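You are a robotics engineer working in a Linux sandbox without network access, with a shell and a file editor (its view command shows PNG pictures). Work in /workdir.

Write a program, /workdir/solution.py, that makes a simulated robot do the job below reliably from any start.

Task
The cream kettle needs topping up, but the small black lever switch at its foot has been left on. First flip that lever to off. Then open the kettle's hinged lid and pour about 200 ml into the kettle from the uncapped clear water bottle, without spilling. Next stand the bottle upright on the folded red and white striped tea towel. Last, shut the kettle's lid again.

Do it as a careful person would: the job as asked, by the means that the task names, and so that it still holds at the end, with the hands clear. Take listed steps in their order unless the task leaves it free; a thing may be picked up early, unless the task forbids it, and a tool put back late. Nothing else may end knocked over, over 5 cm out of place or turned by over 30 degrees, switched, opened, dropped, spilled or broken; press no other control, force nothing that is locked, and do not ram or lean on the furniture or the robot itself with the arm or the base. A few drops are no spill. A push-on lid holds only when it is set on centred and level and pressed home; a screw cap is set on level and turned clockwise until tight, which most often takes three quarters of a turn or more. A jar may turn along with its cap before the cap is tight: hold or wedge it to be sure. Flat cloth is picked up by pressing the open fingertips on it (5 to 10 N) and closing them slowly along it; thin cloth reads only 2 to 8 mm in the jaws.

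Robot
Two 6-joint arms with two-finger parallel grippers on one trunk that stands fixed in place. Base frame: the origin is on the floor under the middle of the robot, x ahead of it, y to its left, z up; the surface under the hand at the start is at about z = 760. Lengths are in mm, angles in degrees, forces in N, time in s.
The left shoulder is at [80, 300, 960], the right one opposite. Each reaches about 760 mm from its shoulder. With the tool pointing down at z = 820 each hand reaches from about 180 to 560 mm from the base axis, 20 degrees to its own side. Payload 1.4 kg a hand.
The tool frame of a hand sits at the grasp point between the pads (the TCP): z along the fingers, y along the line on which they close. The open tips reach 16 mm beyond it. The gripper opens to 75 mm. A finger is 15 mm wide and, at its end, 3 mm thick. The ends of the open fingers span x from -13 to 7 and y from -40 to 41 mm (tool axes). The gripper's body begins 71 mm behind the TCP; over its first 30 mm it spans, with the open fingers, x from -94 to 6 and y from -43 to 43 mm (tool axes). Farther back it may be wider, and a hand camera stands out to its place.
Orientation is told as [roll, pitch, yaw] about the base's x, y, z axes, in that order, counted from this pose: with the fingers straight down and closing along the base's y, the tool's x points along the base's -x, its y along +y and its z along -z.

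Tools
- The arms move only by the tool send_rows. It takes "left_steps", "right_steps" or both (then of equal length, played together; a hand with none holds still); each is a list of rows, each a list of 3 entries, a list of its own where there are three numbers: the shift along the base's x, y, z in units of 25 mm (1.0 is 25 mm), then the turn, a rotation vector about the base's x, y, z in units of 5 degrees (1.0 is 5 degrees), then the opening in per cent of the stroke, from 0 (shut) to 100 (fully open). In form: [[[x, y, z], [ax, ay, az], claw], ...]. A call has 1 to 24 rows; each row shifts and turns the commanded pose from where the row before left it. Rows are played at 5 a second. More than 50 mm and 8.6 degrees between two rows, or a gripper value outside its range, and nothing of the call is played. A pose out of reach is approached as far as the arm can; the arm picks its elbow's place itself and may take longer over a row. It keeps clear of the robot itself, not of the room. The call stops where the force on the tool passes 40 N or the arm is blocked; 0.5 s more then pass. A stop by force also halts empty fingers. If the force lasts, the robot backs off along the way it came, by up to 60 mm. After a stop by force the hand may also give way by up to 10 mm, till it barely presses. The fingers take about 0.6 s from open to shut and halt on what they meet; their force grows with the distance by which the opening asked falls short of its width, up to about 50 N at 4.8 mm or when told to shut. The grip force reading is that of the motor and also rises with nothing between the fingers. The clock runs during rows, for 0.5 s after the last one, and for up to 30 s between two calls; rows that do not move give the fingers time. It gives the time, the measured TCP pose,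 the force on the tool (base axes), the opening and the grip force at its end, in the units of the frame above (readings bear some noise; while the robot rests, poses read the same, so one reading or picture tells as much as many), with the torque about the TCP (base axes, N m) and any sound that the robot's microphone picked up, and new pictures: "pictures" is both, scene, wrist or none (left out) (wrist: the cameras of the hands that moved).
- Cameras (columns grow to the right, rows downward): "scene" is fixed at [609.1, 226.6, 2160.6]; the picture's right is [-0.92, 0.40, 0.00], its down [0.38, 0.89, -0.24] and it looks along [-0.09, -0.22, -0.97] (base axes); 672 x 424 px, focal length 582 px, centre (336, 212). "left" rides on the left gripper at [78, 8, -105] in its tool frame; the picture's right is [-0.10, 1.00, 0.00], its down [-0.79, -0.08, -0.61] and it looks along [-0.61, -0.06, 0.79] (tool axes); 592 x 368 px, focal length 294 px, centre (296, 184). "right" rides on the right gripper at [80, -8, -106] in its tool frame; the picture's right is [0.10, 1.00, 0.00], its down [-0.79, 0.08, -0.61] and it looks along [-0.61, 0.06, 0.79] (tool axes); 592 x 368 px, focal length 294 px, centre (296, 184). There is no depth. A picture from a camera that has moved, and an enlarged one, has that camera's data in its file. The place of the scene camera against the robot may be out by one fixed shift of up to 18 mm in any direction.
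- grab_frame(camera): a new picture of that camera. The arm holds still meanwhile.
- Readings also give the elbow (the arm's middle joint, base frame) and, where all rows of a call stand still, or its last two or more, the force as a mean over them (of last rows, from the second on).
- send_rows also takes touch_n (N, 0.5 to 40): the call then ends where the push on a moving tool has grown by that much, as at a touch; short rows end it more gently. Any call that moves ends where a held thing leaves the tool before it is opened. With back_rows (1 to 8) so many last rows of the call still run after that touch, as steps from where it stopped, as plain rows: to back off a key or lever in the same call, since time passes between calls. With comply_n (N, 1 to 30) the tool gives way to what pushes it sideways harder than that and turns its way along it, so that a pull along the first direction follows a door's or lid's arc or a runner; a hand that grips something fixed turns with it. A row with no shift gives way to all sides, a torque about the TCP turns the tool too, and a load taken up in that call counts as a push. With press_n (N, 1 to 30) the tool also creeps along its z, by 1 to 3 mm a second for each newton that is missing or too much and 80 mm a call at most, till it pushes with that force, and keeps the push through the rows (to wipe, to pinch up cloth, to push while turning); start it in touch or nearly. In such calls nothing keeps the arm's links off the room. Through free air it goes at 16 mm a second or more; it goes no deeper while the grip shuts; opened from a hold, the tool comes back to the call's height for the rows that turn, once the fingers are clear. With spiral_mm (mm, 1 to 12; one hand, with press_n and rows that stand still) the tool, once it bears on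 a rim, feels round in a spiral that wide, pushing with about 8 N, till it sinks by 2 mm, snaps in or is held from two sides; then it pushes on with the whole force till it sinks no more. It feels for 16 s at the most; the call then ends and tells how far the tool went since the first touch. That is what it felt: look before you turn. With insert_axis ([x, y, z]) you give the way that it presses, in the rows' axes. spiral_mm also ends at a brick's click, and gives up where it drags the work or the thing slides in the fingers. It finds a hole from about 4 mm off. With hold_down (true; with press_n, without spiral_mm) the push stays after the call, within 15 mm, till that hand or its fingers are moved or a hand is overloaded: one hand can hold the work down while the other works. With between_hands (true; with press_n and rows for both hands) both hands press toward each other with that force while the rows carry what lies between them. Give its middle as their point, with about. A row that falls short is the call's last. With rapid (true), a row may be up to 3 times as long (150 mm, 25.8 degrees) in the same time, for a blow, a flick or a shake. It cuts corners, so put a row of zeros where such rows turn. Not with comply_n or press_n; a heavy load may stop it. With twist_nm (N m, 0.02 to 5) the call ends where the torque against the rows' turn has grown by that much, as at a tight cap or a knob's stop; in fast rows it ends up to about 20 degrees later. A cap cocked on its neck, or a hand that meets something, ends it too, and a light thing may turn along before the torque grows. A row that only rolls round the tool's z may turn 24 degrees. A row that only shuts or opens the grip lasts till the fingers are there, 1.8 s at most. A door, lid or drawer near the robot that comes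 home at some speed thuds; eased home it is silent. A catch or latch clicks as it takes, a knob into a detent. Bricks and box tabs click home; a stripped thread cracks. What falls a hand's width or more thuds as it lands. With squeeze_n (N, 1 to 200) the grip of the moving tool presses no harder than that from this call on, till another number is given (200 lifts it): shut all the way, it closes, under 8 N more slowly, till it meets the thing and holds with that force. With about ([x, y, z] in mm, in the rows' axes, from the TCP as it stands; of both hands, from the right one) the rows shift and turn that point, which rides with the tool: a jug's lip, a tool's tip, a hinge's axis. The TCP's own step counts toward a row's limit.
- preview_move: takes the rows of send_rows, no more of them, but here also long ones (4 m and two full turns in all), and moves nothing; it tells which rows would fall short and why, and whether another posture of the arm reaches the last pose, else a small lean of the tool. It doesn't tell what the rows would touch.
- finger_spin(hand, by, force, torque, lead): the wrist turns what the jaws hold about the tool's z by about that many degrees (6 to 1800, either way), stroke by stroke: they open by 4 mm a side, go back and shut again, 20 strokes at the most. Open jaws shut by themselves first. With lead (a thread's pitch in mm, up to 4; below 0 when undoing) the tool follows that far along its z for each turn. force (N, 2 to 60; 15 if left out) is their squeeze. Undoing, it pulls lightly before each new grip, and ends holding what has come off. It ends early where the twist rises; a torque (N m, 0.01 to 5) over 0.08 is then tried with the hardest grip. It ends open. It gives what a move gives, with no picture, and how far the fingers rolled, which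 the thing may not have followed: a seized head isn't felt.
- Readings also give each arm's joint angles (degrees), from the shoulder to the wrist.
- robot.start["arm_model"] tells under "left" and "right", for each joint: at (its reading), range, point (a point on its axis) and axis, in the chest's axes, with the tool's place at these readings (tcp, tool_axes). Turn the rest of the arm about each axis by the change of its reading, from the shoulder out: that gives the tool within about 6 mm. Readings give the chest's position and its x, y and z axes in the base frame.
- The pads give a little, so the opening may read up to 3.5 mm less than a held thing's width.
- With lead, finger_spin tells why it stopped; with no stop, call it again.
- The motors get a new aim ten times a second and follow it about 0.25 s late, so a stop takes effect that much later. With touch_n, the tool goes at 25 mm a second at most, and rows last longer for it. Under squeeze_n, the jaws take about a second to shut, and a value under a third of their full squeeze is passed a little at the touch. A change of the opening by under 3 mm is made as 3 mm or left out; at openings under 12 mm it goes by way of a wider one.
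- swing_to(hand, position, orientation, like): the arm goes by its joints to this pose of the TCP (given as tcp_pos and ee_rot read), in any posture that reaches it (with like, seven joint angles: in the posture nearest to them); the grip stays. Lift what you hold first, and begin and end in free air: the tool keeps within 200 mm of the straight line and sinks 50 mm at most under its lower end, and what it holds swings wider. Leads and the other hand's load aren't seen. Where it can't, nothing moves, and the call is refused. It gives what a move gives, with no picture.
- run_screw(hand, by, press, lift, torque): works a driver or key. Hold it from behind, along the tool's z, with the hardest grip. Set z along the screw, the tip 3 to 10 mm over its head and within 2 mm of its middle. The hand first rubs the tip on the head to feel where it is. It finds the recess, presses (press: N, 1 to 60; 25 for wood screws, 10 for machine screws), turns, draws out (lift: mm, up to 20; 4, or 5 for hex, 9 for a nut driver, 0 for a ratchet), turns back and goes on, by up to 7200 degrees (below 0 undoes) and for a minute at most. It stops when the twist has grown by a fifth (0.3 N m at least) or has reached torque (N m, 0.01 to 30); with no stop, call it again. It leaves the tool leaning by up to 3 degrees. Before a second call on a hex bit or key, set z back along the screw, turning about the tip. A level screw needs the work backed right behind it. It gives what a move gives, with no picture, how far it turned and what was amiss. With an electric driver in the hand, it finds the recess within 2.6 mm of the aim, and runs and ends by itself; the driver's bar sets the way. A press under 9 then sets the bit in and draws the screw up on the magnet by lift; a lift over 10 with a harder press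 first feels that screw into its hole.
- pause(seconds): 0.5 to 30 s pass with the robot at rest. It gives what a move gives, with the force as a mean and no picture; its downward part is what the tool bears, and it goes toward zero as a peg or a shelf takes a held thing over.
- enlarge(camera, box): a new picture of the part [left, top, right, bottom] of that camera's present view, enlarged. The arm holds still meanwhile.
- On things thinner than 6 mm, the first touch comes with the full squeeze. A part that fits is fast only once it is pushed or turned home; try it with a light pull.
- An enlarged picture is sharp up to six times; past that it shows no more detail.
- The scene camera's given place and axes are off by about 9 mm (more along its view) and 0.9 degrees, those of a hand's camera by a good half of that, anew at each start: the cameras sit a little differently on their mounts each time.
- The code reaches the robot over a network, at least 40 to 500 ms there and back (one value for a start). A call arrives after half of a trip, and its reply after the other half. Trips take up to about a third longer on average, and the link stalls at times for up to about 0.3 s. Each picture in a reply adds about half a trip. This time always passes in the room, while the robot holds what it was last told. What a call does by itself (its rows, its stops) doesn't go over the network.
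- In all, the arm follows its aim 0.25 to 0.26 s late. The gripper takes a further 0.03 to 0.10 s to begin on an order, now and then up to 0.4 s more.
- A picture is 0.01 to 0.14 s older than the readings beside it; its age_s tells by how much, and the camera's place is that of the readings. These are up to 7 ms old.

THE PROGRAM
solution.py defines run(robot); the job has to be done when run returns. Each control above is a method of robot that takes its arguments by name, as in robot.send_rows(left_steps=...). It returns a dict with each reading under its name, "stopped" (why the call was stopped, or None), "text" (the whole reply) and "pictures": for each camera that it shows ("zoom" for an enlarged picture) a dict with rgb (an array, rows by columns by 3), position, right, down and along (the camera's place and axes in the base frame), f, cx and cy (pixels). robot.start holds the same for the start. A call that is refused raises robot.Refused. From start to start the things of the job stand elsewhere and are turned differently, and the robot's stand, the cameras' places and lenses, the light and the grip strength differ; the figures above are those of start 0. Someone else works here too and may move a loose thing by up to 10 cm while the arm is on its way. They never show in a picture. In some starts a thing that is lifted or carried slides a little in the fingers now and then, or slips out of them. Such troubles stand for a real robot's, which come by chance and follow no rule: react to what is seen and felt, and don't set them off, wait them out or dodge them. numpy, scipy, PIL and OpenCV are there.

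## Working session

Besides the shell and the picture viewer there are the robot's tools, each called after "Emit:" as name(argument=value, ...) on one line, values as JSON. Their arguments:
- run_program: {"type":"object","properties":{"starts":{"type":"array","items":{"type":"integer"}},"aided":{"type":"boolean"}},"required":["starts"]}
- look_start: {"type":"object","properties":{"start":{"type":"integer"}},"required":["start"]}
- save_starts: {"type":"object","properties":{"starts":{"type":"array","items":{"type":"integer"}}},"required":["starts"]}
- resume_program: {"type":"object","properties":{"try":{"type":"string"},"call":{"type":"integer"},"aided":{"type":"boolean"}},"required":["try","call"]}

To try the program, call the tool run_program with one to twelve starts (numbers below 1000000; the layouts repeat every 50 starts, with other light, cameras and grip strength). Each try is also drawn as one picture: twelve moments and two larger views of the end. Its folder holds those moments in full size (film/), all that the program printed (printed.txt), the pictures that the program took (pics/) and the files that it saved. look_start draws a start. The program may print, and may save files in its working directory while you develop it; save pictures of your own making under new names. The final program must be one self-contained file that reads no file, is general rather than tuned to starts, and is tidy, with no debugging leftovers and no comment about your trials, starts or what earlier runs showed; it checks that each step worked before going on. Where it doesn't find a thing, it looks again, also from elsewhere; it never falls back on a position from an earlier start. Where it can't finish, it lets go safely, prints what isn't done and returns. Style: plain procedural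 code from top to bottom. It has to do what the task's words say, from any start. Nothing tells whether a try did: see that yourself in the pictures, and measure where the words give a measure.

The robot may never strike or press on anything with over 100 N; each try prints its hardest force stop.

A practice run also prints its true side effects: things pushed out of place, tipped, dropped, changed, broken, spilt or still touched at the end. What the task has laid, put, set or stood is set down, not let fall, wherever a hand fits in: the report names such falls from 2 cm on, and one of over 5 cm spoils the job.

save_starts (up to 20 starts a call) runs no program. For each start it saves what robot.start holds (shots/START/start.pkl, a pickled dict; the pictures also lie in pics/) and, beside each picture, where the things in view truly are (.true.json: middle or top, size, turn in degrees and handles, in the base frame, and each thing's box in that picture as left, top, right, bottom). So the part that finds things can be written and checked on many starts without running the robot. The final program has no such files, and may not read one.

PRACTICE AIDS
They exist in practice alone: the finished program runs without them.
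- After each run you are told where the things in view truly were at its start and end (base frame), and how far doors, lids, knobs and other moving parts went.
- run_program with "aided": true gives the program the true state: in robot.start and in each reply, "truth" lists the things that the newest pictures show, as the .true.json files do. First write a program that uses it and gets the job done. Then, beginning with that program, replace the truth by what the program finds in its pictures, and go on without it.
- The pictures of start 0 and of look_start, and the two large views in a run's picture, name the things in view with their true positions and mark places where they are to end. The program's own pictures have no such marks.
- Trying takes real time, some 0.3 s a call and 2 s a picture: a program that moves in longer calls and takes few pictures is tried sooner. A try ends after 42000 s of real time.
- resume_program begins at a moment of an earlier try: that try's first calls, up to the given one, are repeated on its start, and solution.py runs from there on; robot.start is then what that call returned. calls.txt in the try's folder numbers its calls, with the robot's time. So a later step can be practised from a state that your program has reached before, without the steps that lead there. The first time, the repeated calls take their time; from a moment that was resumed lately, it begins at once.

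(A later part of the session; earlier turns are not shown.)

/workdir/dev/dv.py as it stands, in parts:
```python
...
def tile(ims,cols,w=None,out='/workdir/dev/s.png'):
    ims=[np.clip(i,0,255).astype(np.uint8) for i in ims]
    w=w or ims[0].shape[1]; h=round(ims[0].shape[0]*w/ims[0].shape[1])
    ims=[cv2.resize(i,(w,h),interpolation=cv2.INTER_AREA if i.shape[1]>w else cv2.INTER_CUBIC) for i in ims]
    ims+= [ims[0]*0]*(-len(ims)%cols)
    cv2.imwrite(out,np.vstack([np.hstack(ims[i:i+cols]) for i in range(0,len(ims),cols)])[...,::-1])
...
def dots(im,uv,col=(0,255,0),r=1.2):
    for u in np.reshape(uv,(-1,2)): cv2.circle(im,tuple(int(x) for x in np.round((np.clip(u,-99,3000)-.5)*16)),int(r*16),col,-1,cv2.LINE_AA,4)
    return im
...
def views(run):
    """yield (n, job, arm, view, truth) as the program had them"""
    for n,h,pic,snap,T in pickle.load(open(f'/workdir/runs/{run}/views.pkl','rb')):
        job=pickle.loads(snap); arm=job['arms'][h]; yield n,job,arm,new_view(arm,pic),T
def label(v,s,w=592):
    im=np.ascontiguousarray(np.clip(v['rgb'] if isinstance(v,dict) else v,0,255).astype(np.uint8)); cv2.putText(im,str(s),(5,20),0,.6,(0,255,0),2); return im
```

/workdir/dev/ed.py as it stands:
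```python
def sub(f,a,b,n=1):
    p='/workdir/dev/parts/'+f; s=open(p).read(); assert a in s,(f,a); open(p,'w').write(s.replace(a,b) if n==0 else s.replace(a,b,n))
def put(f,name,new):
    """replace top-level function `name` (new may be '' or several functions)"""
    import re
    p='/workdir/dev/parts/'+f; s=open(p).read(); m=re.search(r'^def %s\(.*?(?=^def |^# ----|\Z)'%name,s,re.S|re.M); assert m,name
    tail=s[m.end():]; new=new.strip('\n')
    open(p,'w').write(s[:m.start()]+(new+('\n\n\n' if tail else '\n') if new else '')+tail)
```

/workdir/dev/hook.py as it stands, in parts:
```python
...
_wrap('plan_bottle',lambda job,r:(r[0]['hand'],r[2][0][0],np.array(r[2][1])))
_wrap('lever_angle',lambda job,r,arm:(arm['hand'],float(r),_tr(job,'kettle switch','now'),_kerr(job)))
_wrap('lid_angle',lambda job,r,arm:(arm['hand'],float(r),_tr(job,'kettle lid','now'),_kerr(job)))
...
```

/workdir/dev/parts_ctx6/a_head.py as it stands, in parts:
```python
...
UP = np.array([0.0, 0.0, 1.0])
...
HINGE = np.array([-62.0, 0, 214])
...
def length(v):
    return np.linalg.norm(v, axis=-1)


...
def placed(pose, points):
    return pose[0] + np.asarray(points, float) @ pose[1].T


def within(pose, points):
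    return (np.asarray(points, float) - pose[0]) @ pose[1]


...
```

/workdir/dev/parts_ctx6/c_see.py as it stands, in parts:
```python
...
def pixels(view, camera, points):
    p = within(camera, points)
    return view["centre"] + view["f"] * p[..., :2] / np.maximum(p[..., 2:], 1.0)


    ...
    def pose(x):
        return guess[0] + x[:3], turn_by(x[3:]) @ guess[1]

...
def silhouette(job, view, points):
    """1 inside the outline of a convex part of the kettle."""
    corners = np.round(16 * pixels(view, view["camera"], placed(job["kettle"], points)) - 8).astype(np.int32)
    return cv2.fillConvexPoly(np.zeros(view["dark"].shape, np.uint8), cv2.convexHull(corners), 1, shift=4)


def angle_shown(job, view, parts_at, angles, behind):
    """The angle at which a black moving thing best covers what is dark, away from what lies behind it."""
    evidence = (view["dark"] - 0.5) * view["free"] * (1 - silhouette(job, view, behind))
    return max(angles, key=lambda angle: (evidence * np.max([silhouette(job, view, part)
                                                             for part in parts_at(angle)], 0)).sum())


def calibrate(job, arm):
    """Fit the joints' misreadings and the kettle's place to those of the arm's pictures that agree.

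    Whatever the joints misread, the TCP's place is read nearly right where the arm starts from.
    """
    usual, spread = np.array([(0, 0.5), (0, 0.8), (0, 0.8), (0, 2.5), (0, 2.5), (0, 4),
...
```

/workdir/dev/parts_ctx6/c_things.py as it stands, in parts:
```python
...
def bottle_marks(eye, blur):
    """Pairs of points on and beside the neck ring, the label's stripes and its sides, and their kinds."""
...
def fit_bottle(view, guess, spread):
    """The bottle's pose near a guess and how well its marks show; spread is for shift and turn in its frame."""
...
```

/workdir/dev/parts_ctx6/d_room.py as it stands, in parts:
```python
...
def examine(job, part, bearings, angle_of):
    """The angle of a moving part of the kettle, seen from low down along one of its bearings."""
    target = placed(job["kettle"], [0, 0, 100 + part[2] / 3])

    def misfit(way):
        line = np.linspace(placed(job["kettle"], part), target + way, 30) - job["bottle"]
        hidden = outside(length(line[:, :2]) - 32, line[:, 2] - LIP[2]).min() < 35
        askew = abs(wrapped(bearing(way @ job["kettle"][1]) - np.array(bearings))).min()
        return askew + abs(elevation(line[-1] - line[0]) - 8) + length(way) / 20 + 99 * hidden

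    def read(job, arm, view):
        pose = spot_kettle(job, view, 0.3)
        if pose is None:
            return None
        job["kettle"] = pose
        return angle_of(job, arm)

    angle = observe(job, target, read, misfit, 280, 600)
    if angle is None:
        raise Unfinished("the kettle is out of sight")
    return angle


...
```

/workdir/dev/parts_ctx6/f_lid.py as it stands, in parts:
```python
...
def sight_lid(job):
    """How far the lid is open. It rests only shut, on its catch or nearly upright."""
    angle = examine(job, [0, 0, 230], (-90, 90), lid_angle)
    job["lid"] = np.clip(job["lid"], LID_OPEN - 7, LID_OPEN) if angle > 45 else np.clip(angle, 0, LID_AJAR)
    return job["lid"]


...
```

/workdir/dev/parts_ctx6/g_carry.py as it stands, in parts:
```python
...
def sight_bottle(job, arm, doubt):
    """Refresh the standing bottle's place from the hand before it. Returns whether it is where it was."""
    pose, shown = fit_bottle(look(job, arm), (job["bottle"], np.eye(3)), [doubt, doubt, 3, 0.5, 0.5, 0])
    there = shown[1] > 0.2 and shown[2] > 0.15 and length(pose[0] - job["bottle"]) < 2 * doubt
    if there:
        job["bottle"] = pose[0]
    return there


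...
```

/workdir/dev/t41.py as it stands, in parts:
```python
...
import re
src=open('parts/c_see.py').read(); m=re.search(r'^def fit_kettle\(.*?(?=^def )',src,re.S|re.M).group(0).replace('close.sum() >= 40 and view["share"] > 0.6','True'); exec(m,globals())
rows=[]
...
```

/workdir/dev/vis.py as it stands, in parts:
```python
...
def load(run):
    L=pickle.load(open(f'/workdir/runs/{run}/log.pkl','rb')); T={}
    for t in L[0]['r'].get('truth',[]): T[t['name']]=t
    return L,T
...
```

Emit:
run_program(starts=[2,6,7,16,22,41,46,35], aided=true)

```text
start 2: the program ran to its end; ended at 998 s after 412 calls; force stops 0; side effects: none; picture: runs/027_start2/film.png
truly, at the start (base frame, mm): kettle switch middle [554.0, -165.0, 789.0], turned to 14.0 degrees (shut 0.0, open 14.0); kettle lid middle [651.0, -113.0, 975.0], turned to -0.0 degrees (shut 0.0, open 82.0); water bottle middle [426.0, 171.0, 866.0], turned 80.0 degrees; kettle middle [650.0, -141.0, 874.0], turned -90.0 degrees; folded tea towel middle [352.0, -23.0, 768.0], turned 60.0 degrees; lid middle [400.0, -350.0, 766.0], turned -90.0 degrees; dial middle [480.0, -450.0, 808.0], turned to 0.0 degrees (shut 0.0, open 355.0); teaspoon middle [540.0, -220.0, 767.0], turned -78.0 degrees; kitchen timer middle [480.0, -450.0, 777.0], turned -90.0 degrees; coffee jar middle [350.0, -500.0, 841.0], turned -90.0 degrees; sponge middle [590.0, -510.0, 776.0]; kettle base middle [650.0, -110.0, 771.0], turned -90.0 degrees; table ironing board middle [715.0, 250.0, 768.0], turned -90.0 degrees; creased handkerchief middle [718.0, 247.0, 777.0], its own corners [[576.0, 385.0, 778.0], [578.0, 126.0, 780.0], [843.0, 120.0, 777.0], [841.0, 379.0, 781.0]], 100% lying open; mobile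 phone middle [575.0, 575.0, 765.0], turned 76.0 degrees; spray bottle middle [720.0, -510.0, 895.0], turned -80.0 degrees
truly, at the end (base frame, mm): kettle switch middle [555.0, -162.0, 798.0], turned to 0.0 degrees (shut 0.0, open 14.0); kettle lid middle [653.0, -111.0, 975.0], turned to -0.0 degrees (shut 0.0, open 82.0); water bottle middle [352.0, -31.0, 883.0], turned 84.0 degrees; kettle middle [652.0, -139.0, 874.0], turned -90.0 degrees; folded tea towel middle [353.0, -22.0, 768.0], turned 61.0 degrees; lid middle [350.0, -500.0, 913.0], turned -90.0 degrees; coffee jar middle [350.0, -500.0, 841.0], turned -90.0 degrees; lid middle [400.0, -350.0, 766.0], turned -90.0 degrees; dial middle [480.0, -450.0, 808.0], turned to 0.0 degrees (shut 0.0, open 355.0); kitchen timer middle [480.0, -450.0, 777.0], turned -90.0 degrees; teaspoon middle [540.0, -220.0, 767.0], turned -78.0 degrees
truly, parts that move: kettle switch turns from 0 (shut) to 14 (open) degrees: 14 at the start, -0 to 14 on the way, 0 at the end; kettle lid turns from 0 (shut) to 82 (open) degrees: -0 at the start, -0 to 82 on the way, -0 at the end; dial turns from 0 (shut) to 355 (open) degrees: 0 at the start, 0 to 0 on the way, 0 at the end; desk fan vanes turns from 0 (shut) to 180 (open) degrees: 0 at the start, 0 to 0 on the way, 0 at the end; spray bottle trigger turns from 0 (shut) to 20 (open) degrees: -0 at the start, -0 to -0 on the way, -0 at the end; desk fan speed dial turns from 0 (shut) to 120 (open) degrees: 0 at the start, 0 to 0 on the way, 0 at the end
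Stopped: the lid does not latch. Not done: shut the lid.

start 6: the program ran to its end; ended at 695 s after 295 calls; force stops 0; side effects: none; picture: runs/027_start6/film.png
truly, at the start (base frame, mm): kettle switch middle [554.0, -115.0, 789.0], turned to 14.0 degrees (shut 0.0, open 14.0); kettle lid middle [651.0, -63.0, 975.0], turned to -0.0 degrees (shut 0.0, open 82.0); water bottle middle [379.0, 222.0, 866.0], turned 123.0 degrees; kettle middle [650.0, -91.0, 874.0], turned -90.0 degrees; folded tea towel middle [353.0, -75.0, 768.0], turned 160.0 degrees; lid middle [400.0, -300.0, 766.0], turned -90.0 degrees; dial middle [480.0, -400.0, 808.0], turned to 0.0 degrees (shut 0.0, open 355.0); lid middle [350.0, -450.0, 913.0], turned -90.0 degrees; coffee jar middle [350.0, -450.0, 841.0], turned -90.0 degrees; kitchen timer middle [480.0, -400.0, 777.0], turned -90.0 degrees; teaspoon middle [540.0, -170.0, 767.0], turned -78.0 degrees; sponge middle [590.0, -460.0, 776.0]; creased handkerchief middle [718.0, 297.0, 777.0], its own corners [[576.0, 435.0, 778.0], [578.0, 176.0, 780.0], [843.0, 170.0, 777.0], [841.0, 429.0, 781.0]], 100% lying open; table ironing board middle [715.0, 300.0, 768.0], turned -90.0 degrees; spray bottle middle [720.0, -460.0, 895.0], turned -80.0 degrees; kettle base middle [650.0, -60.0, 771.0], turned -90.0 degrees
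truly, at the end (base frame, mm): kettle switch middle [555.0, -115.0, 798.0], turned to 0.0 degrees (shut 0.0, open 14.0); kettle lid middle [652.0, -63.0, 975.0], turned to -0.0 degrees (shut 0.0, open 82.0); water bottle middle [349.0, -84.0, 883.0], turned 140.0 degrees; kettle middle [652.0, -91.0, 874.0], turned -90.0 degrees; folded tea towel middle [353.0, -75.0, 768.0], turned 160.0 degrees; lid middle [350.0, -450.0, 913.0], turned -90.0 degrees; coffee jar middle [350.0, -450.0, 841.0], turned -90.0 degrees; lid middle [400.0, -300.0, 766.0], turned -90.0 degrees; dial middle [480.0, -400.0, 808.0], turned to 0.0 degrees (shut 0.0, open 355.0); kitchen timer middle [480.0, -400.0, 777.0], turned -90.0 degrees; teaspoon middle [540.0, -170.0, 767.0], turned -78.0 degrees
truly, parts that move: kettle switch turns from 0 (shut) to 14 (open) degrees: 14 at the start, -0 to 14 on the way, 0 at the end; kettle lid turns from 0 (shut) to 82 (open) degrees: -0 at the start, -0 to 82 on the way, -0 at the end; dial turns from 0 (shut) to 355 (open) degrees: 0 at the start, 0 to 0 on the way, 0 at the end; spray bottle trigger turns from 0 (shut) to 20 (open) degrees: -0 at the start, -0 to -0 on the way, -0 at the end; desk fan vanes turns from 0 (shut) to 180 (open) degrees: 0 at the start, 0 to 0 on the way, 0 at the end; desk fan speed dial turns from 0 (shut) to 120 (open) degrees: 0 at the start, 0 to 0 on the way, 0 at the end
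Done; about 194 ml were poured.

start 7: the program ran to its end; ended at 659 s after 288 calls; force stops 0; side effects: none; picture: runs/027_start7/film.png
truly, at the start (base frame, mm): kettle switch middle [604.0, -115.0, 789.0], turned to 14.0 degrees (shut 0.0, open 14.0); kettle lid middle [701.0, -63.0, 975.0], turned to -0.0 degrees (shut 0.0, open 82.0); water bottle middle [422.0, 118.0, 866.0], turned 33.0 degrees; kettle middle [700.0, -91.0, 874.0], turned -90.0 degrees; folded tea towel middle [365.0, -66.0, 768.0], turned 17.0 degrees; lid middle [450.0, -300.0, 766.0], turned -90.0 degrees; coffee jar middle [400.0, -450.0, 841.0], turned -90.0 degrees; dial middle [530.0, -400.0, 808.0], turned to 0.0 degrees (shut 0.0, open 355.0); kitchen timer middle [530.0, -400.0, 777.0], turned -90.0 degrees; teaspoon middle [590.0, -170.0, 767.0], turned -78.0 degrees; sponge middle [640.0, -460.0, 776.0]; table ironing board middle [765.0, 300.0, 768.0], turned -90.0 degrees; creased handkerchief middle [768.0, 297.0, 777.0], its own corners [[626.0, 435.0, 778.0], [628.0, 176.0, 780.0], [893.0, 170.0, 777.0], [891.0, 429.0, 781.0]], 100% lying open; kettle base middle [700.0, -60.0, 771.0], turned -90.0 degrees; spray bottle middle [770.0, -460.0, 895.0], turned -80.0 degrees; mobile phone middle [625.0, 625.0, 765.0], turned 76.0 degrees
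truly, at the end (base frame, mm): kettle switch middle [604.0, -109.0, 798.0], turned to 0.0 degrees (shut 0.0, open 14.0); kettle lid middle [703.0, -61.0, 975.0], turned to -0.0 degrees (shut 0.0, open 82.0); water bottle middle [354.0, -83.0, 883.0], turned 58.0 degrees; kettle middle [701.0, -89.0, 874.0], turned -92.0 degrees; folded tea towel middle [365.0, -66.0, 768.0], turned 17.0 degrees; lid middle [400.0, -450.0, 913.0], turned -90.0 degrees; coffee jar middle [400.0, -450.0, 841.0], turned -90.0 degrees; lid middle [450.0, -300.0, 766.0], turned -90.0 degrees; dial middle [530.0, -400.0, 808.0], turned to 0.0 degrees (shut 0.0, open 355.0); kitchen timer middle [530.0, -400.0, 777.0], turned -90.0 degrees; teaspoon middle [590.0, -170.0, 767.0], turned -78.0 degrees
truly, parts that move: kettle switch turns from 0 (shut) to 14 (open) degrees: 14 at the start, -0 to 14 on the way, 0 at the end; kettle lid turns from 0 (shut) to 82 (open) degrees: -0 at the start, -0 to 81.9 on the way, -0 at the end; dial turns from 0 (shut) to 355 (open) degrees: 0 at the start, 0 to 0 on the way, 0 at the end; spray bottle trigger turns from 0 (shut) to 20 (open) degrees: -0 at the start, -0 to -0 on the way, -0 at the end; desk fan speed dial turns from 0 (shut) to 120 (open) degrees: 0 at the start, 0 to 0 on the way, 0 at the end; desk fan vanes turns from 0 (shut) to 180 (open) degrees: 0 at the start, 0 to 0 on the way, 0 at the end
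Done; about 188 ml were poured.

start 16: the program ran to its end; ended at 662 s after 291 calls; force stops 0; side effects: none; picture: runs/027_start16/film.png
truly, at the start (base frame, mm): kettle switch middle [554.0, -65.0, 789.0], turned to 14.0 degrees (shut 0.0, open 14.0); kettle lid middle [651.0, -13.0, 975.0], turned to -0.0 degrees (shut 0.0, open 82.0); water bottle middle [395.0, 207.0, 866.0], turned -71.0 degrees; kettle middle [650.0, -41.0, 874.0], turned -90.0 degrees; folded tea towel middle [379.0, -32.0, 768.0], turned 24.0 degrees; lid middle [350.0, -400.0, 913.0], turned -90.0 degrees; coffee jar middle [350.0, -400.0, 841.0], turned -90.0 degrees; dial middle [480.0, -350.0, 808.0], turned to 0.0 degrees (shut 0.0, open 355.0); lid middle [400.0, -250.0, 766.0], turned -90.0 degrees; kitchen timer middle [480.0, -350.0, 777.0], turned -90.0 degrees; sponge middle [590.0, -410.0, 776.0]; teaspoon middle [540.0, -120.0, 767.0], turned -78.0 degrees; creased handkerchief middle [718.0, 347.0, 777.0], its own corners [[576.0, 485.0, 778.0], [578.0, 226.0, 780.0], [843.0, 220.0, 777.0], [841.0, 479.0, 781.0]], 100% lying open; table ironing board middle [715.0, 350.0, 768.0], turned -90.0 degrees; spray bottle middle [720.0, -410.0, 895.0], turned -80.0 degrees; kettle base middle [650.0, -10.0, 771.0], turned -90.0 degrees
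truly, at the end (base frame, mm): kettle switch middle [552.0, -60.0, 798.0], turned to 0.0 degrees (shut 0.0, open 14.0); kettle lid middle [650.0, -12.0, 975.0], turned to -0.0 degrees (shut 0.0, open 82.0); water bottle middle [370.0, -49.0, 883.0], turned -63.0 degrees; kettle middle [649.0, -40.0, 874.0], turned -92.0 degrees; folded tea towel middle [379.0, -32.0, 768.0], turned 24.0 degrees; lid middle [350.0, -400.0, 913.0], turned -90.0 degrees; coffee jar middle [350.0, -400.0, 841.0], turned -90.0 degrees; lid middle [400.0, -250.0, 766.0], turned -90.0 degrees; dial middle [480.0, -350.0, 808.0], turned to 0.0 degrees (shut 0.0, open 355.0); kitchen timer middle [480.0, -350.0, 777.0], turned -90.0 degrees; teaspoon middle [540.0, -120.0, 767.0], turned -78.0 degrees; sponge middle [590.0, -410.0, 776.0]; spray bottle trigger middle [714.0, -374.0, 985.0], turned to -0.0 degrees (shut 0.0, open 20.0)
truly, parts that move: kettle switch turns from 0 (shut) to 14 (open) degrees: 14 at the start, -0 to 14 on the way, 0 at the end; kettle lid turns from 0 (shut) to 82 (open) degrees: -0 at the start, -0 to 82 on the way, -0 at the end; dial turns from 0 (shut) to 355 (open) degrees: 0 at the start, 0 to 0 on the way, 0 at the end; spray bottle trigger turns from 0 (shut) to 20 (open) degrees: -0 at the start, -0 to -0 on the way, -0 at the end; desk fan vanes turns from 0 (shut) to 180 (open) degrees: 0 at the start, 0 to 0 on the way, 0 at the end; desk fan speed dial turns from 0 (shut) to 120 (open) degrees: 0 at the start, 0 to 0 on the way, 0 at the end
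Done; about 193 ml were poured.

start 22: the program ran to its end; ended at 619 s after 280 calls; force stops 0; side effects: none; picture: runs/027_start22/film.png
truly, at the start (base frame, mm): kettle switch middle [554.0, -115.0, 789.0], turned to 14.0 degrees (shut 0.0, open 14.0); kettle lid middle [651.0, -63.0, 975.0], turned to -0.0 degrees (shut 0.0, open 82.0); water bottle middle [360.0, 181.0, 866.0], turned -127.0 degrees; kettle middle [650.0, -91.0, 874.0], turned -90.0 degrees; folded tea towel middle [393.0, -7.0, 768.0], turned 171.0 degrees; lid middle [400.0, -300.0, 766.0], turned -90.0 degrees; dial middle [480.0, -400.0, 808.0], turned to 0.0 degrees (shut 0.0, open 355.0); lid middle [350.0, -450.0, 913.0], turned -90.0 degrees; coffee jar middle [350.0, -450.0, 841.0], turned -90.0 degrees; kitchen timer middle [480.0, -400.0, 777.0], turned -90.0 degrees; teaspoon middle [540.0, -170.0, 767.0], turned -78.0 degrees; sponge middle [590.0, -460.0, 776.0]; creased handkerchief middle [718.0, 297.0, 777.0], its own corners [[576.0, 435.0, 778.0], [578.0, 176.0, 780.0], [843.0, 170.0, 777.0], [841.0, 429.0, 781.0]], 100% lying open; table ironing board middle [715.0, 300.0, 768.0], turned -90.0 degrees; spray bottle trigger middle [714.0, -424.0, 985.0], turned to -0.0 degrees (shut 0.0, open 20.0); spray bottle middle [720.0, -460.0, 895.0], turned -80.0 degrees
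truly, at the end (base frame, mm): kettle switch middle [555.0, -111.0, 798.0], turned to 0.0 degrees (shut 0.0, open 14.0); kettle lid middle [653.0, -61.0, 975.0], turned to -0.0 degrees (shut 0.0, open 82.0); water bottle middle [382.0, -14.0, 883.0], turned -119.0 degrees; kettle middle [652.0, -89.0, 874.0], turned -91.0 degrees; folded tea towel middle [393.0, -7.0, 768.0], turned 171.0 degrees; lid middle [350.0, -450.0, 913.0], turned -90.0 degrees; coffee jar middle [350.0, -450.0, 841.0], turned -90.0 degrees; lid middle [400.0, -300.0, 766.0], turned -90.0 degrees; dial middle [480.0, -400.0, 808.0], turned to 0.0 degrees (shut 0.0, open 355.0); kitchen timer middle [480.0, -400.0, 777.0], turned -90.0 degrees; teaspoon middle [540.0, -170.0, 767.0], turned -78.0 degrees
truly, parts that move: kettle switch turns from 0 (shut) to 14 (open) degrees: 14 at the start, -0 to 14 on the way, 0 at the end; kettle lid turns from 0 (shut) to 82 (open) degrees: -0 at the start, -0 to 82 on the way, -0 at the end; dial turns from 0 (shut) to 355 (open) degrees: 0 at the start, 0 to 0 on the way, 0 at the end; spray bottle trigger turns from 0 (shut) to 20 (open) degrees: -0 at the start, -0 to -0 on the way, -0 at the end; desk fan speed dial turns from 0 (shut) to 120 (open) degrees: 0 at the start, 0 to 0 on the way, 0 at the end; desk fan vanes turns from 0 (shut) to 180 (open) degrees: 0 at the start, 0 to 0 on the way, 0 at the end
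Done; about 190 ml were poured.

start 41: the program ran to its end; ended at 742 s after 296 calls; force stops 0; side effects: none; picture: runs/027_start41/film.png
truly, at the start (base frame, mm): kettle switch middle [504.0, -165.0, 789.0], turned to 14.0 degrees (shut 0.0, open 14.0); kettle lid middle [601.0, -113.0, 975.0], turned to -0.0 degrees (shut 0.0, open 82.0); water bottle middle [305.0, 48.0, 866.0], turned 33.0 degrees; kettle middle [600.0, -141.0, 874.0], turned -90.0 degrees; folded tea towel middle [289.0, -130.0, 768.0], turned 85.0 degrees; lid middle [350.0, -350.0, 766.0], turned -90.0 degrees; teaspoon middle [490.0, -220.0, 767.0], turned -78.0 degrees; dial middle [430.0, -450.0, 808.0], turned to 0.0 degrees (shut 0.0, open 355.0); kitchen timer middle [430.0, -450.0, 777.0], turned -90.0 degrees; sponge middle [540.0, -510.0, 776.0]; creased handkerchief middle [668.0, 247.0, 777.0], its own corners [[526.0, 385.0, 778.0], [528.0, 126.0, 780.0], [793.0, 120.0, 777.0], [791.0, 379.0, 781.0]], 100% lying open; table ironing board middle [665.0, 250.0, 768.0], turned -90.0 degrees; kettle base middle [600.0, -110.0, 771.0], turned -90.0 degrees; mobile phone middle [525.0, 575.0, 765.0], turned 76.0 degrees; spray bottle middle [670.0, -510.0, 895.0], turned -80.0 degrees; kettle cord middle [763.0, -109.0, 791.0]
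truly, at the end (base frame, mm): kettle switch middle [504.0, -163.0, 798.0], turned to 0.0 degrees (shut 0.0, open 14.0); kettle lid middle [603.0, -113.0, 975.0], turned to -0.0 degrees (shut 0.0, open 82.0); water bottle middle [287.0, -126.0, 883.0], turned 43.0 degrees; kettle middle [602.0, -141.0, 874.0], turned -91.0 degrees; folded tea towel middle [289.0, -130.0, 768.0], turned 85.0 degrees; lid middle [300.0, -500.0, 913.0], turned -90.0 degrees; coffee jar middle [300.0, -500.0, 841.0], turned -90.0 degrees; lid middle [350.0, -350.0, 766.0], turned -90.0 degrees; dial middle [430.0, -450.0, 808.0], turned to 0.0 degrees (shut 0.0, open 355.0); kitchen timer middle [430.0, -450.0, 777.0], turned -90.0 degrees; teaspoon middle [490.0, -220.0, 767.0], turned -78.0 degrees; sponge middle [540.0, -510.0, 776.0]
truly, parts that move: kettle switch turns from 0 (shut) to 14 (open) degrees: 14 at the start, -0 to 14 on the way, 0 at the end; kettle lid turns from 0 (shut) to 82 (open) degrees: -0 at the start, -0 to 82 on the way, -0 at the end; dial turns from 0 (shut) to 355 (open) degrees: 0 at the start, 0 to 0 on the way, 0 at the end; desk fan speed dial turns from 0 (shut) to 120 (open) degrees: 0 at the start, 0 to 0 on the way, 0 at the end; spray bottle trigger turns from 0 (shut) to 20 (open) degrees: -0 at the start, -0 to -0 on the way, -0 at the end; desk fan vanes turns from 0 (shut) to 180 (open) degrees: 0 at the start, 0 to 0 on the way, 0 at the end
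Done; about 226 ml were poured.

start 46: the program ran to its end; ended at 638 s after 274 calls; force stops 0; side effects: none; picture: runs/027_start46/film.png
truly, at the start (base frame, mm): kettle switch middle [604.0, -115.0, 789.0], turned to 14.0 degrees (shut 0.0, open 14.0); kettle lid middle [701.0, -63.0, 975.0], turned to -0.0 degrees (shut 0.0, open 82.0); water bottle middle [520.0, 255.0, 866.0], turned -21.0 degrees; kettle middle [700.0, -91.0, 874.0], turned -90.0 degrees; folded tea towel middle [397.0, -107.0, 768.0], turned -99.0 degrees; lid middle [450.0, -300.0, 766.0], turned -90.0 degrees; lid middle [400.0, -450.0, 913.0], turned -90.0 degrees; coffee jar middle [400.0, -450.0, 841.0], turned -90.0 degrees; dial middle [530.0, -400.0, 808.0], turned to 0.0 degrees (shut 0.0, open 355.0); kitchen timer middle [530.0, -400.0, 777.0], turned -90.0 degrees; teaspoon middle [590.0, -170.0, 767.0], turned -78.0 degrees; sponge middle [640.0, -460.0, 776.0]; table ironing board middle [765.0, 300.0, 768.0], turned -90.0 degrees; creased handkerchief middle [768.0, 297.0, 777.0], its own corners [[626.0, 435.0, 778.0], [628.0, 176.0, 780.0], [893.0, 170.0, 777.0], [891.0, 429.0, 781.0]], 100% lying open; spray bottle trigger middle [764.0, -424.0, 985.0], turned to -0.0 degrees (shut 0.0, open 20.0); kettle base middle [700.0, -60.0, 771.0], turned -90.0 degrees
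truly, at the end (base frame, mm): kettle switch middle [606.0, -112.0, 798.0], turned to 0.0 degrees (shut 0.0, open 14.0); kettle lid middle [703.0, -111.0, 1032.0], turned to 82.0 degrees (shut 0.0, open 82.0); water bottle middle [520.0, 255.0, 866.0], turned -21.0 degrees; kettle middle [703.0, -89.0, 874.0], turned -91.0 degrees; folded tea towel middle [397.0, -107.0, 768.0], turned -99.0 degrees; lid middle [400.0, -450.0, 913.0], turned -90.0 degrees; coffee jar middle [400.0, -450.0, 841.0], turned -90.0 degrees; lid middle [450.0, -300.0, 766.0], turned -90.0 degrees; dial middle [530.0, -400.0, 808.0], turned to 0.0 degrees (shut 0.0, open 355.0); kitchen timer middle [530.0, -400.0, 777.0], turned -90.0 degrees; teaspoon middle [590.0, -170.0, 767.0], turned -78.0 degrees
truly, parts that move: kettle switch turns from 0 (shut) to 14 (open) degrees: 14 at the start, -0 to 14 on the way, 0 at the end; kettle lid turns from 0 (shut) to 82 (open) degrees: -0 at the start, -0 to 82 on the way, 82 at the end; dial turns from 0 (shut) to 355 (open) degrees: 0 at the start, 0 to 0 on the way, 0 at the end; spray bottle trigger turns from 0 (shut) to 20 (open) degrees: -0 at the start, -0 to -0 on the way, -0 at the end; desk fan speed dial turns from 0 (shut) to 120 (open) degrees: 0 at the start, 0 to 0 on the way, 0 at the end; desk fan vanes turns from 0 (shut) to 180 (open) degrees: 0 at the start, 0 to 0 on the way, 0 at the end
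Stopped: the bottle could not be taken. Not done: pour the water; stand the bottle on the towel; shut the lid.

start 35: the program ran to its end; ended at 725 s after 324 calls; force stops 0; side effects: none; picture: runs/027_start35/film.png
truly, at the start (base frame, mm): kettle switch middle [604.0, -165.0, 789.0], turned to 14.0 degrees (shut 0.0, open 14.0); kettle lid middle [701.0, -113.0, 975.0], turned to -0.0 degrees (shut 0.0, open 82.0); water bottle middle [525.0, 198.0, 866.0], turned -103.0 degrees; kettle middle [700.0, -141.0, 874.0], turned -90.0 degrees; folded tea towel middle [368.0, -31.0, 768.0], turned 7.0 degrees; lid middle [450.0, -350.0, 766.0], turned -90.0 degrees; lid middle [400.0, -500.0, 913.0], turned -90.0 degrees; coffee jar middle [400.0, -500.0, 841.0], turned -90.0 degrees; dial middle [530.0, -450.0, 808.0], turned to 0.0 degrees (shut 0.0, open 355.0); kitchen timer middle [530.0, -450.0, 777.0], turned -90.0 degrees; teaspoon middle [590.0, -220.0, 767.0], turned -78.0 degrees; sponge middle [640.0, -510.0, 776.0]; kettle base middle [700.0, -110.0, 771.0], turned -90.0 degrees; mobile phone middle [625.0, 575.0, 765.0], turned 76.0 degrees; table ironing board middle [765.0, 250.0, 768.0], turned -90.0 degrees; creased handkerchief middle [768.0, 247.0, 777.0], its own corners [[626.0, 385.0, 778.0], [628.0, 126.0, 780.0], [893.0, 120.0, 777.0], [891.0, 379.0, 781.0]], 100% lying open
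truly, at the end (base frame, mm): kettle switch middle [606.0, -160.0, 798.0], turned to 0.0 degrees (shut 0.0, open 14.0); kettle lid middle [705.0, -112.0, 975.0], turned to -0.0 degrees (shut 0.0, open 82.0); water bottle middle [353.0, -51.0, 883.0], turned -71.0 degrees; kettle middle [703.0, -140.0, 874.0], turned -92.0 degrees; folded tea towel middle [368.0, -31.0, 768.0], turned 7.0 degrees; lid middle [400.0, -500.0, 913.0], turned -90.0 degrees; coffee jar middle [400.0, -500.0, 841.0], turned -90.0 degrees; lid middle [450.0, -350.0, 766.0], turned -90.0 degrees; dial middle [530.0, -450.0, 808.0], turned to 0.0 degrees (shut 0.0, open 355.0); kitchen timer middle [530.0, -450.0, 777.0], turned -90.0 degrees; teaspoon middle [590.0, -220.0, 767.0], turned -78.0 degrees
truly, parts that move: kettle switch turns from 0 (shut) to 14 (open) degrees: 14 at the start, -0 to 14 on the way, 0 at the end; kettle lid turns from 0 (shut) to 82 (open) degrees: -0 at the start, -0 to 82 on the way, -0 at the end; dial turns from 0 (shut) to 355 (open) degrees: 0 at the start, 0 to 0 on the way, 0 at the end; spray bottle trigger turns from 0 (shut) to 20 (open) degrees: -0 at the start, -0 to -0 on the way, -0 at the end; desk fan speed dial turns from 0 (shut) to 120 (open) degrees: 0 at the start, 0 to 0 on the way, 0 at the end; desk fan vanes turns from 0 (shut) to 180 (open) degrees: 0 at the start, 0 to 0 on the way, 0 at the end
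Done; about 208 ml were poured.
```

```bash
cd /workdir/runs; sed -n '/stand_bottle/,$p' 027_start2/out.txt | cut -c1-170 | head -60; echo; sed -n '/open_lid =====/,$p' 027_start46/out.txt | cut -c1-170 | head -50
```

```text
264-288   721 stand_bottle =====
290-291   725 lid_angle ('right', 86.0, 81.9, 'Kerr [1.7 1.3 1.3] 0.8 tilt 0')
292-296   738 find bottle [353.2 -30.3 777. ] true [352.0, -31.0, 883.0]
296-296   738 plan_knob ('right', -80)
296-298   743 sight_kettle right [ 28.  -7. 126.   5.  -7.  92.] Kerr [3.  1.6 2. ] 0.2 tilt 0
307-308   763 set_fingers (21.9, 51.7)
298-308   763 grip_knob (True, 21.9)
312-312   784 knob_held_at (array([1.8, 0.6]), 21.9)
   ! 316 send_rows None ['heard: click']
325-326   813 lid_angle ('right', 86.0, -0.0, 'Kerr [-0.4 -0.9  2.4] 0.2 tilt 0')
327-331   827 find bottle [352.2 -31.1 777. ] true [352.0, -31.0, 883.0]
331-331   827 plan_knob ('right', -80)
331-334   834 sight_kettle right [ 10.  11. 127. -19.  18.  73.] Kerr [3.8 1.5 0.6] -0.1 tilt 0
343-344   853 set_fingers (0.0, 40.0)
334-344   853 grip_knob (False, 0.0)
353-354   873 lid_angle ('right', 86.0, -0.0, 'Kerr [ 1.5 -0.3  3.1] 0.1 tilt 0')
355-359   887 find bottle [352.8 -30.1 777. ] true [352.0, -31.0, 883.0]
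359-359   887 plan_knob ('right', -80)
359-362   893 sight_kettle right [ 10.  12. 127. -21.  19.  72.] Kerr [4.2 1.8 0.8] 0.1 tilt 0
369-370   910 set_fingers (0.0, 39.7)
362-370   910 grip_knob (False, 0.0)
379-380   930 lid_angle ('right', 86.0, -0.0, 'Kerr [ 2.7 -0.2  2.8] 0.3 tilt 0')
381-385   944 find bottle [353.6 -31.  777. ] true [352.0, -31.0, 883.0]
385-385   944 plan_knob ('right', -80)
385-388   950 sight_kettle right [ 10.  12. 127. -21.  19.  73.] Kerr [3.6 2.  0.1] 0.2 tilt 0
396-397   968 set_fingers (0.0, 40.6)
388-397   968 grip_knob (False, 0.0)
406-407   988 lid_angle ('right', 86.0, -0.0, 'Kerr [2.9 0.  2.4] 0.4 tilt 0')
calls 412 real 2098 cpu 44

121-155   379 open_lid =====
155-160   389 find bottle [527.6 254.8 760. ] true [520.0, 255.0, 866.0]
160-160   389 plan_bottle ('right', array([86.5,  0. , 27.5]), array([302.,  90.,  75.]))
160-162   394 sight_kettle right [ 29.  22.  89.  23. -12.  14.] Kerr [ 4.7 -1.4  3.1] -0.1 tilt 0
164-173   419 weigh 13
179-180   432 sight_bottle False Berr [ 7.6 -0.2  0.5] tilt 0.0/0
184-189   453 find bottle [526.4 253.9 760. ] true [520.0, 255.0, 866.0]
189-189   453 plan_bottle ('right', array([86.5,  0. , 27.5]), array([301.9,  90. ,  75. ]))
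189-191   458 sight_kettle right [ 29.  22.  89.  23. -12.  14.] Kerr [ 5.1 -0.3  3.4] 0.1 tilt 0
193-202   482 weigh 20
208-209   496 sight_bottle False Berr [ 6.4 -1.1  0.5] tilt 0.0/0
213-218   516 find bottle [526.  254.3 760. ] true [520.0, 255.0, 866.0]
218-218   516 plan_bottle ('right', array([86.5,  0. , 27.5]), array([302.1,  90. ,  75. ]))
218-220   522 sight_kettle right [ 29.  22.  89.  22. -12.  14.] Kerr [ 5.1 -0.   3.6] 0.0 tilt 0
222-231   546 weigh 19
237-238   559 sight_bottle False Berr [ 6.  -0.7  0.5] tilt 0.0/0
242-246   580 find bottle [525.9 253.2 760. ] true [520.0, 255.0, 866.0]
246-246   580 plan_bottle ('right', array([86.5,  0. , 27.5]), array([302.,  90.,  75.]))
246-248   585 sight_kettle right [ 28.  22.  89.  22. -12.  13.] Kerr [ 5.4 -0.6  3.2] -0.1 tilt 0
250-259   609 weigh 15
265-266   622 sight_bottle False Berr [ 5.9 -1.8  0.5] tilt 0.0/0
calls 274 real 619 cpu 37
```

```bash
cd /workdir/runs && for s in 2 6 7 16 22 41 35; do echo "== $s"; grep -E "weigh|tip .*->(7|8|9)|MISS|!|MOVED|calls" 027_start$s/out.txt | grep -v click | cut -c1-130 | head -24; done
```

```text
== 2
160-169   442 weigh 40
   ! 186 send_rows stopped in row 22 (right hand): the held thing left the tool; the commanded pose is now the measured one ['stop
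185-186   473 reach MISS [ 8.7 10.8 40.8]
199-209   529 weigh 12
236-245   602 weigh 452
248-249   614 tip 55.0->75.0 is 74.9 lip [ 22.8  13.4 277.8] None real 97
249-250   619 tip 75.0->89.4 is 89.6 lip [ 24.  13. 265.] None real 676
254-263   652 weigh 232
calls 412 real 2098 cpu 44
== 6
175-184   442 weigh 24
207-216   505 weigh 461
219-220   515 tip 55.0->75.1 is 74.9 lip [ 23.5  12.7 279.8] None real 75
220-221   521 tip 75.1->89.5 is 89.7 lip [ 23.8  12.7 259.4] None real 646
226-235   554 weigh 266
calls 295 real 1810 cpu 33
== 7
162-171   404 weigh 13
198-207   468 weigh 448
211-212   479 tip 55.0->75.2 is 74.9 lip [ 24.5  13.6 295. ] None real 47
212-213   484 tip 75.2->89.6 is 90.3 lip [ 25.7  14.2 271.7] None real 625
215-224   511 weigh 259
calls 288 real 1769 cpu 29
== 16
162-171   410 weigh 24
199-208   474 weigh 466
213-214   487 tip 55.0->74.8 is 74.7 lip [ 23.4  13.8 305.3] None real 38
214-215   493 tip 74.8->89.3 is 89.3 lip [ 24.9  15.1 281. ] None real 628
220-229   524 weigh 272
calls 291 real 1774 cpu 29
== 22
162-171   387 weigh 18
196-205   448 weigh 461
208-209   458 tip 55.0->74.8 is 74.5 lip [ 21.5  14.6 282.6] None real 39
209-210   464 tip 74.8->89.3 is 89.6 lip [ 21.   15.9 264.7] None real 623
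213-222   492 weigh 271
calls 280 real 1699 cpu 30
== 41
177-186   466 weigh 27
208-217   539 weigh 467
221-222   552 tip 55.0->74.9 is 75.0 lip [ 27.9  -3.5 293.3] None real 88
222-224   558 tip 74.9->89.4 is 90.1 lip [ 29.5  -3.2 276.8] None real 455
226-235   588 weigh 240
   MOVED 249 water bottle [285.0, -137.0, 885.0] [287.0, -127.0, 883.0] 0
calls 296 real 1979 cpu 36
== 35
199-208   468 weigh 1
234-243   534 weigh 445
246-247   545 tip 55.0->74.7 is 74.4 lip [ 24.2  12.1 298.8] None real 79
247-249   552 tip 74.7->89.2 is 89.4 lip [ 25.3  12.2 277.1] None real 482
253-262   582 weigh 238
calls 324 real 1922 cpu 38
```

```bash
cd /workdir/dev && export OMP_NUM_THREADS=1 && cat > t54.py <<'E'
from dv import *
np.set_printoptions(precision=2)
ims=[]
for n,job,arm,v,T in views('027_start2'):
    if n in (325,326): ims.append(label(v,n))
    if n==326: ims.append(label(np.dstack([v['dark']*255]*3),n))
for n,job,arm,v,T in views('027_start46'):
    if n in(176,177,180):
        im=label(v,n)
        if n==180:
            p,sh=fit_bottle(v,(job['bottle'],np.eye(3)),[12,12,3,.5,.5,0]); print(p[0]-job['bottle'],sh)
            on,be,k=bottle_marks(within(p,v['camera'][0]),1); dots(im,pixels(v,v['camera'],placed(p,on)),(0,255,0),1)
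        ims.append(im)
tile(ims,2,592)
E
python3 t54.py
```

```text
[ 4.91 10.95 -1.41] [0.01 0.01 0.3  0.52]
```

View /workdir/dev/s.png

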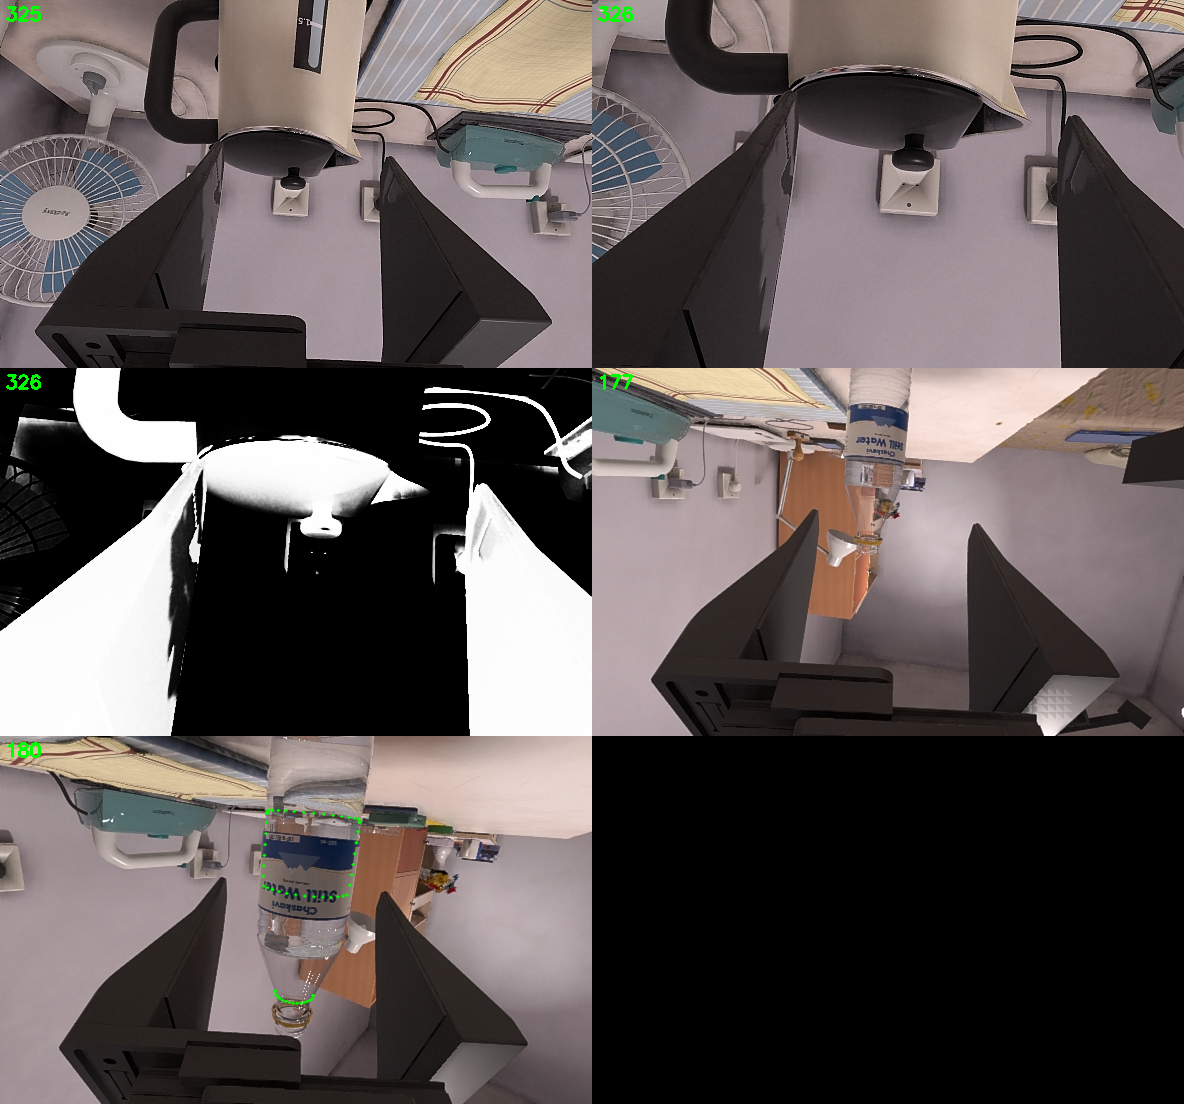

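```bash
cd /workdir/dev && export OMP_NUM_THREADS=1 && python3 - <<'E'
from ed import *
put('c_see.py','angle_shown','''
def angle_shown(job, view, parts_at, angles, behind):
    """The angle at which a black moving thing best covers what is dark, away from what lies behind it.

    None if the picture does not show enough of both ends of its way.
    """
    shapes = np.array([np.max([silhouette(job, view, part) for part in parts_at(angle)], 0) for angle in angles])
    shapes *= 1 - silhouette(job, view, behind)
    if min((shape * view["free"]).sum() / (shape.sum() + 1) for shape in shapes[[0, -1]]) < 0.6:
        return None
    return angles[(shapes * (view["dark"] - 0.5) * view["free"]).sum((1, 2)).argmax()]
''')
sub('d_room.py','target = placed(job["kettle"], [0, 0, 100 + part[2] / 3])','target = placed(job["kettle"], part / [2, 2, 3] + 100 * UP)')
sub('f_lid.py','examine(job, [0, 0, 230], (-90, 90), lid_angle)','examine(job, HINGE + 25 * UP, (-90, 90), lid_angle)')
sub('g_carry.py','[doubt, doubt, 3, 0.5, 0.5, 0])','[doubt, doubt, min(doubt, 8), 0.5, 0.5, 0])')
sub('g_carry.py','length(pose[0] - job["bottle"]) < 2 * doubt','length((pose[0] - job["bottle"])[:2]) < 2 * doubt')
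s=open('hook.py').read().replace("(arm['hand'],float(r),","(arm['hand'],r if r is None else float(r),"); open('hook.py','w').write(s)
E
cat > t56.py <<'E'
# lid / lever readings on logged zoom views
from dv import *
import glob,re
for run in sys.argv[1:]:
    calls={int(m.group(1)):m.group(2) for m in re.finditer(r'-\s*(\d+)\s+\d+ (lid_angle|lever_angle)',open(f'/workdir/runs/{run}/out.txt').read())}
    out=[]
    for n,job,arm,v,T in views(run):
        if n in calls and v['f']>300:
            look_closely=lambda *a:v
            g=globals()[calls[n]]; r=g(job,arm); t=T.get('kettle lid' if calls[n]=='lid_angle' else 'kettle switch',{}).get('now')
            out.append(f"{calls[n][:3]} {r}/{t} d{length(v['camera'][0]-job['kettle'][0]-200*UP):.0f}")
    print(run[4:],' | '.join(out))
E
python3 t56.py $(cd ../runs; ls -d 027_* 025_start{4,20,21,37,43,47}); python3 t55.py /tmp/r1.pkl 027_start46 027_start35 027_start41 ; sed -i 's/\[12,12,3,.5,.5,0\]/[12,12,8,.5,.5,0]/' t55.py; python3 t55.py /tmp/r1.pkl 027_start46 027_start35 027_start41 027_start2 & python3 t55.py /tmp/r2.pkl 025_start20 025_start21 024_start12 024_start26 025_start43; wait; python3 t55b.py
```

```text
N 132 min [-0.06  0.    0.22  0.12] p10 [0.   0.38 0.29 0.54] sum12 min 0.5465459 err [3.02 5.44 4.83] [4.14 4.32 3.23]
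   start46 180 [12.  9. 13.] [0.   0.42 0.37 0.54]
   start46 238 [12.  9. 13.] [-0.01  0.41  0.36  0.59]
   start46 238 [11. 10. 13.] [-0.01  0.41  0.37  0.62]
   start46 266 [12.  9. 13.] [-0.01  0.42  0.35  0.64]
Z 70 min [0.61 0.07 0.3  0.26] p10 [0.64 0.11 0.32 0.52] sum12 min 0.42978913 err [1.84 1.85 5.2 ] [5.04 2.96 2.8 ]
   start43 57 [-10.  -0.   5.] [0.85 0.09 0.41 0.68]
X start35 83 [-4.  8.  5.] [0.7  0.19 0.43 0.58]
X start20 348 [ 72. -38. -10.] [0.41 0.01 0.05 0.1 ]
X start21 258 [-61.  10. -16.] [0.43 0.   0.05 0.08]
X start21 261 [ 12. -84. -16.] [0.47 0.01 0.04 0.06]
X start21 292 [-309.  444.  -12.] [0.28 0.01 0.02 0.33]Traceback (most recent call last):
  File "/workdir/dev/t56.py", line 10, in <module>
    g=globals()[calls[n]]; r=g(job,arm); t=T.get('kettle lid' if calls[n]=='lid_angle' else 'kettle switch',{}).get('now')
                             ~^^^^^^^^^
  File "/workdir/dev/parts/e_lever.py", line 32, in lever_angle
    view = look_closely(job, arm, placed(job["kettle"], circle(110, 32, LEVER_BEARING)), 45)
  File "/workdir/dev/parts/c_see.py", line 80, in look_closely
    return new_view(arm, job["robot"].enlarge(camera=arm["hand"], box=box)["pictures"]["zoom"])
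                         ~~~^^^^^^^^^
KeyError: 'robot'
```

```bash
cd /workdir/dev && export OMP_NUM_THREADS=1 && sed -i 's/look_closely=lambda \*a:v/import dv; dv.look_closely=lambda *a:v/' t56.py && python3 t56.py $(cd ../runs; ls -d 027_* 025_start{4,20,21,37,43,47}); python3 - <<'E'
import pickle,numpy as np
np.set_printoptions(precision=2,suppress=True)
R=pickle.load(open('/tmp/r1.pkl','rb'))+pickle.load(open('/tmp/r2.pkl','rb'))
for r in R:
    if r[0]=='N' and (r[4][1]<.25 or r[1]=='start46'): print(r[1],r[2],r[3].round(),r[4])
E
```

```text
start20 lev -2.0/0.0 d327 | lid None/82.0 d334 | lid 86.0/82.0 d334
start21 lev None/0.0 d385 | lid 80.0/81.9 d382 | lid 80.0/81.9 d383
start37 lev 2.0/0.0 d320 | lid 80.0/81.8 d286 | lid 78.0/81.8 d353
start4 lev -1.0/0.0 d374 | lid 80.0/82.0 d340
start43 lev None/0.0 d413 | lid 78.0/81.9 d410 | lid 80.0/81.9 d355
start47 lev 4.0/0.0 d416 | lid None/81.9 d283 | lid None/81.9 d283
start16 lev -1.0/0.0 d295 | lid 80.0/82.0 d346 | lid 80.0/82.0 d333 | lid -2.0/-0.0 d345
start2 lev 5.0/0.0 d265 | lid 80.0/81.9 d393 | lid None/81.9 d285 | lid None/-0.0 d282 | lid None/-0.0 d283 | lid None/-0.0 d283 | lid None/-0.0 d284
start22 lev 3.0/0.0 d300 | lid 80.0/81.9 d344 | lid None/81.9 d343 | lid None/-0.0 d345
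start35 lev -1.0/0.0 d337 | lid 80.0/82.0 d439 | lid None/82.0 d331 | lid None/-0.0 d327
start41 lev 2.0/0.0 d319 | lid None/81.8 d348 | lid None/81.8 d347 | lid None/-0.0 d348
start46 lev -2.0/0.0 d395 | lid 80.0/82.0 d378
start6 lev 3.0/0.0 d295 | lid 80.0/82.0 d342 | lid None/82.0 d403 | lid None/-0.0 d342
start7 lev 2.0/0.0 d320 | lid 78.0/81.7 d445 | lid 80.0/81.7 d392 | lid -2.0/-0.0 d387
start46 180 [12.  9. 13.] [0.   0.42 0.37 0.54]
start46 180 [11.  8. 13.] [-0.    0.42  0.37  0.54]
start46 180 [11.  9. 13.] [0.   0.42 0.37 0.51]
start46 209 [11.  9. 13.] [-0.    0.42  0.33  0.58]
start46 209 [11.  9. 13.] [-0.01  0.43  0.34  0.54]
start46 209 [11.  8. 13.] [-0.01  0.43  0.34  0.56]
start46 238 [12.  9. 13.] [-0.01  0.41  0.36  0.59]
start46 238 [11.  9. 13.] [-0.01  0.42  0.36  0.6 ]
start46 238 [11. 10. 13.] [-0.01  0.41  0.37  0.62]
start46 266 [12.  9. 13.] [-0.01  0.42  0.35  0.64]
start46 266 [11.  9. 13.] [-0.06  0.43  0.36  0.63]
start46 266 [11.  8. 13.] [-0.02  0.42  0.36  0.59]
start35 211 [-1.  3.  4.] [0.54 0.   0.55 0.66]
start35 211 [-1.  3.  4.] [0.52 0.   0.55 0.68]
start35 211 [1. 6. 5.] [0.56 0.1  0.52 0.67]
```

```bash
cd /workdir/dev && export OMP_NUM_THREADS=1 && cat > t54.py <<'E'
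from dv import *
import re
ims=[]
for run,what in [('025_start21','lever_angle'),('025_start43','lever_angle'),('027_start41','lid_angle'),('027_start22','lid_angle')]:
    c=[int(m.group(1)) for m in re.finditer(r'-\s*(\d+)\s+\d+ '+what,open(f'/workdir/runs/{run}/out.txt').read())][-1]
    for n,job,arm,v,T in views(run):
        if n in(c-1,c): ims.append(label(v['rgb']*(0.6+0.4*v['free'][...,None]),f'{run} {n}'))
tile(ims,2,500)
E
python3 t54.py
```

```text
(no output)
```

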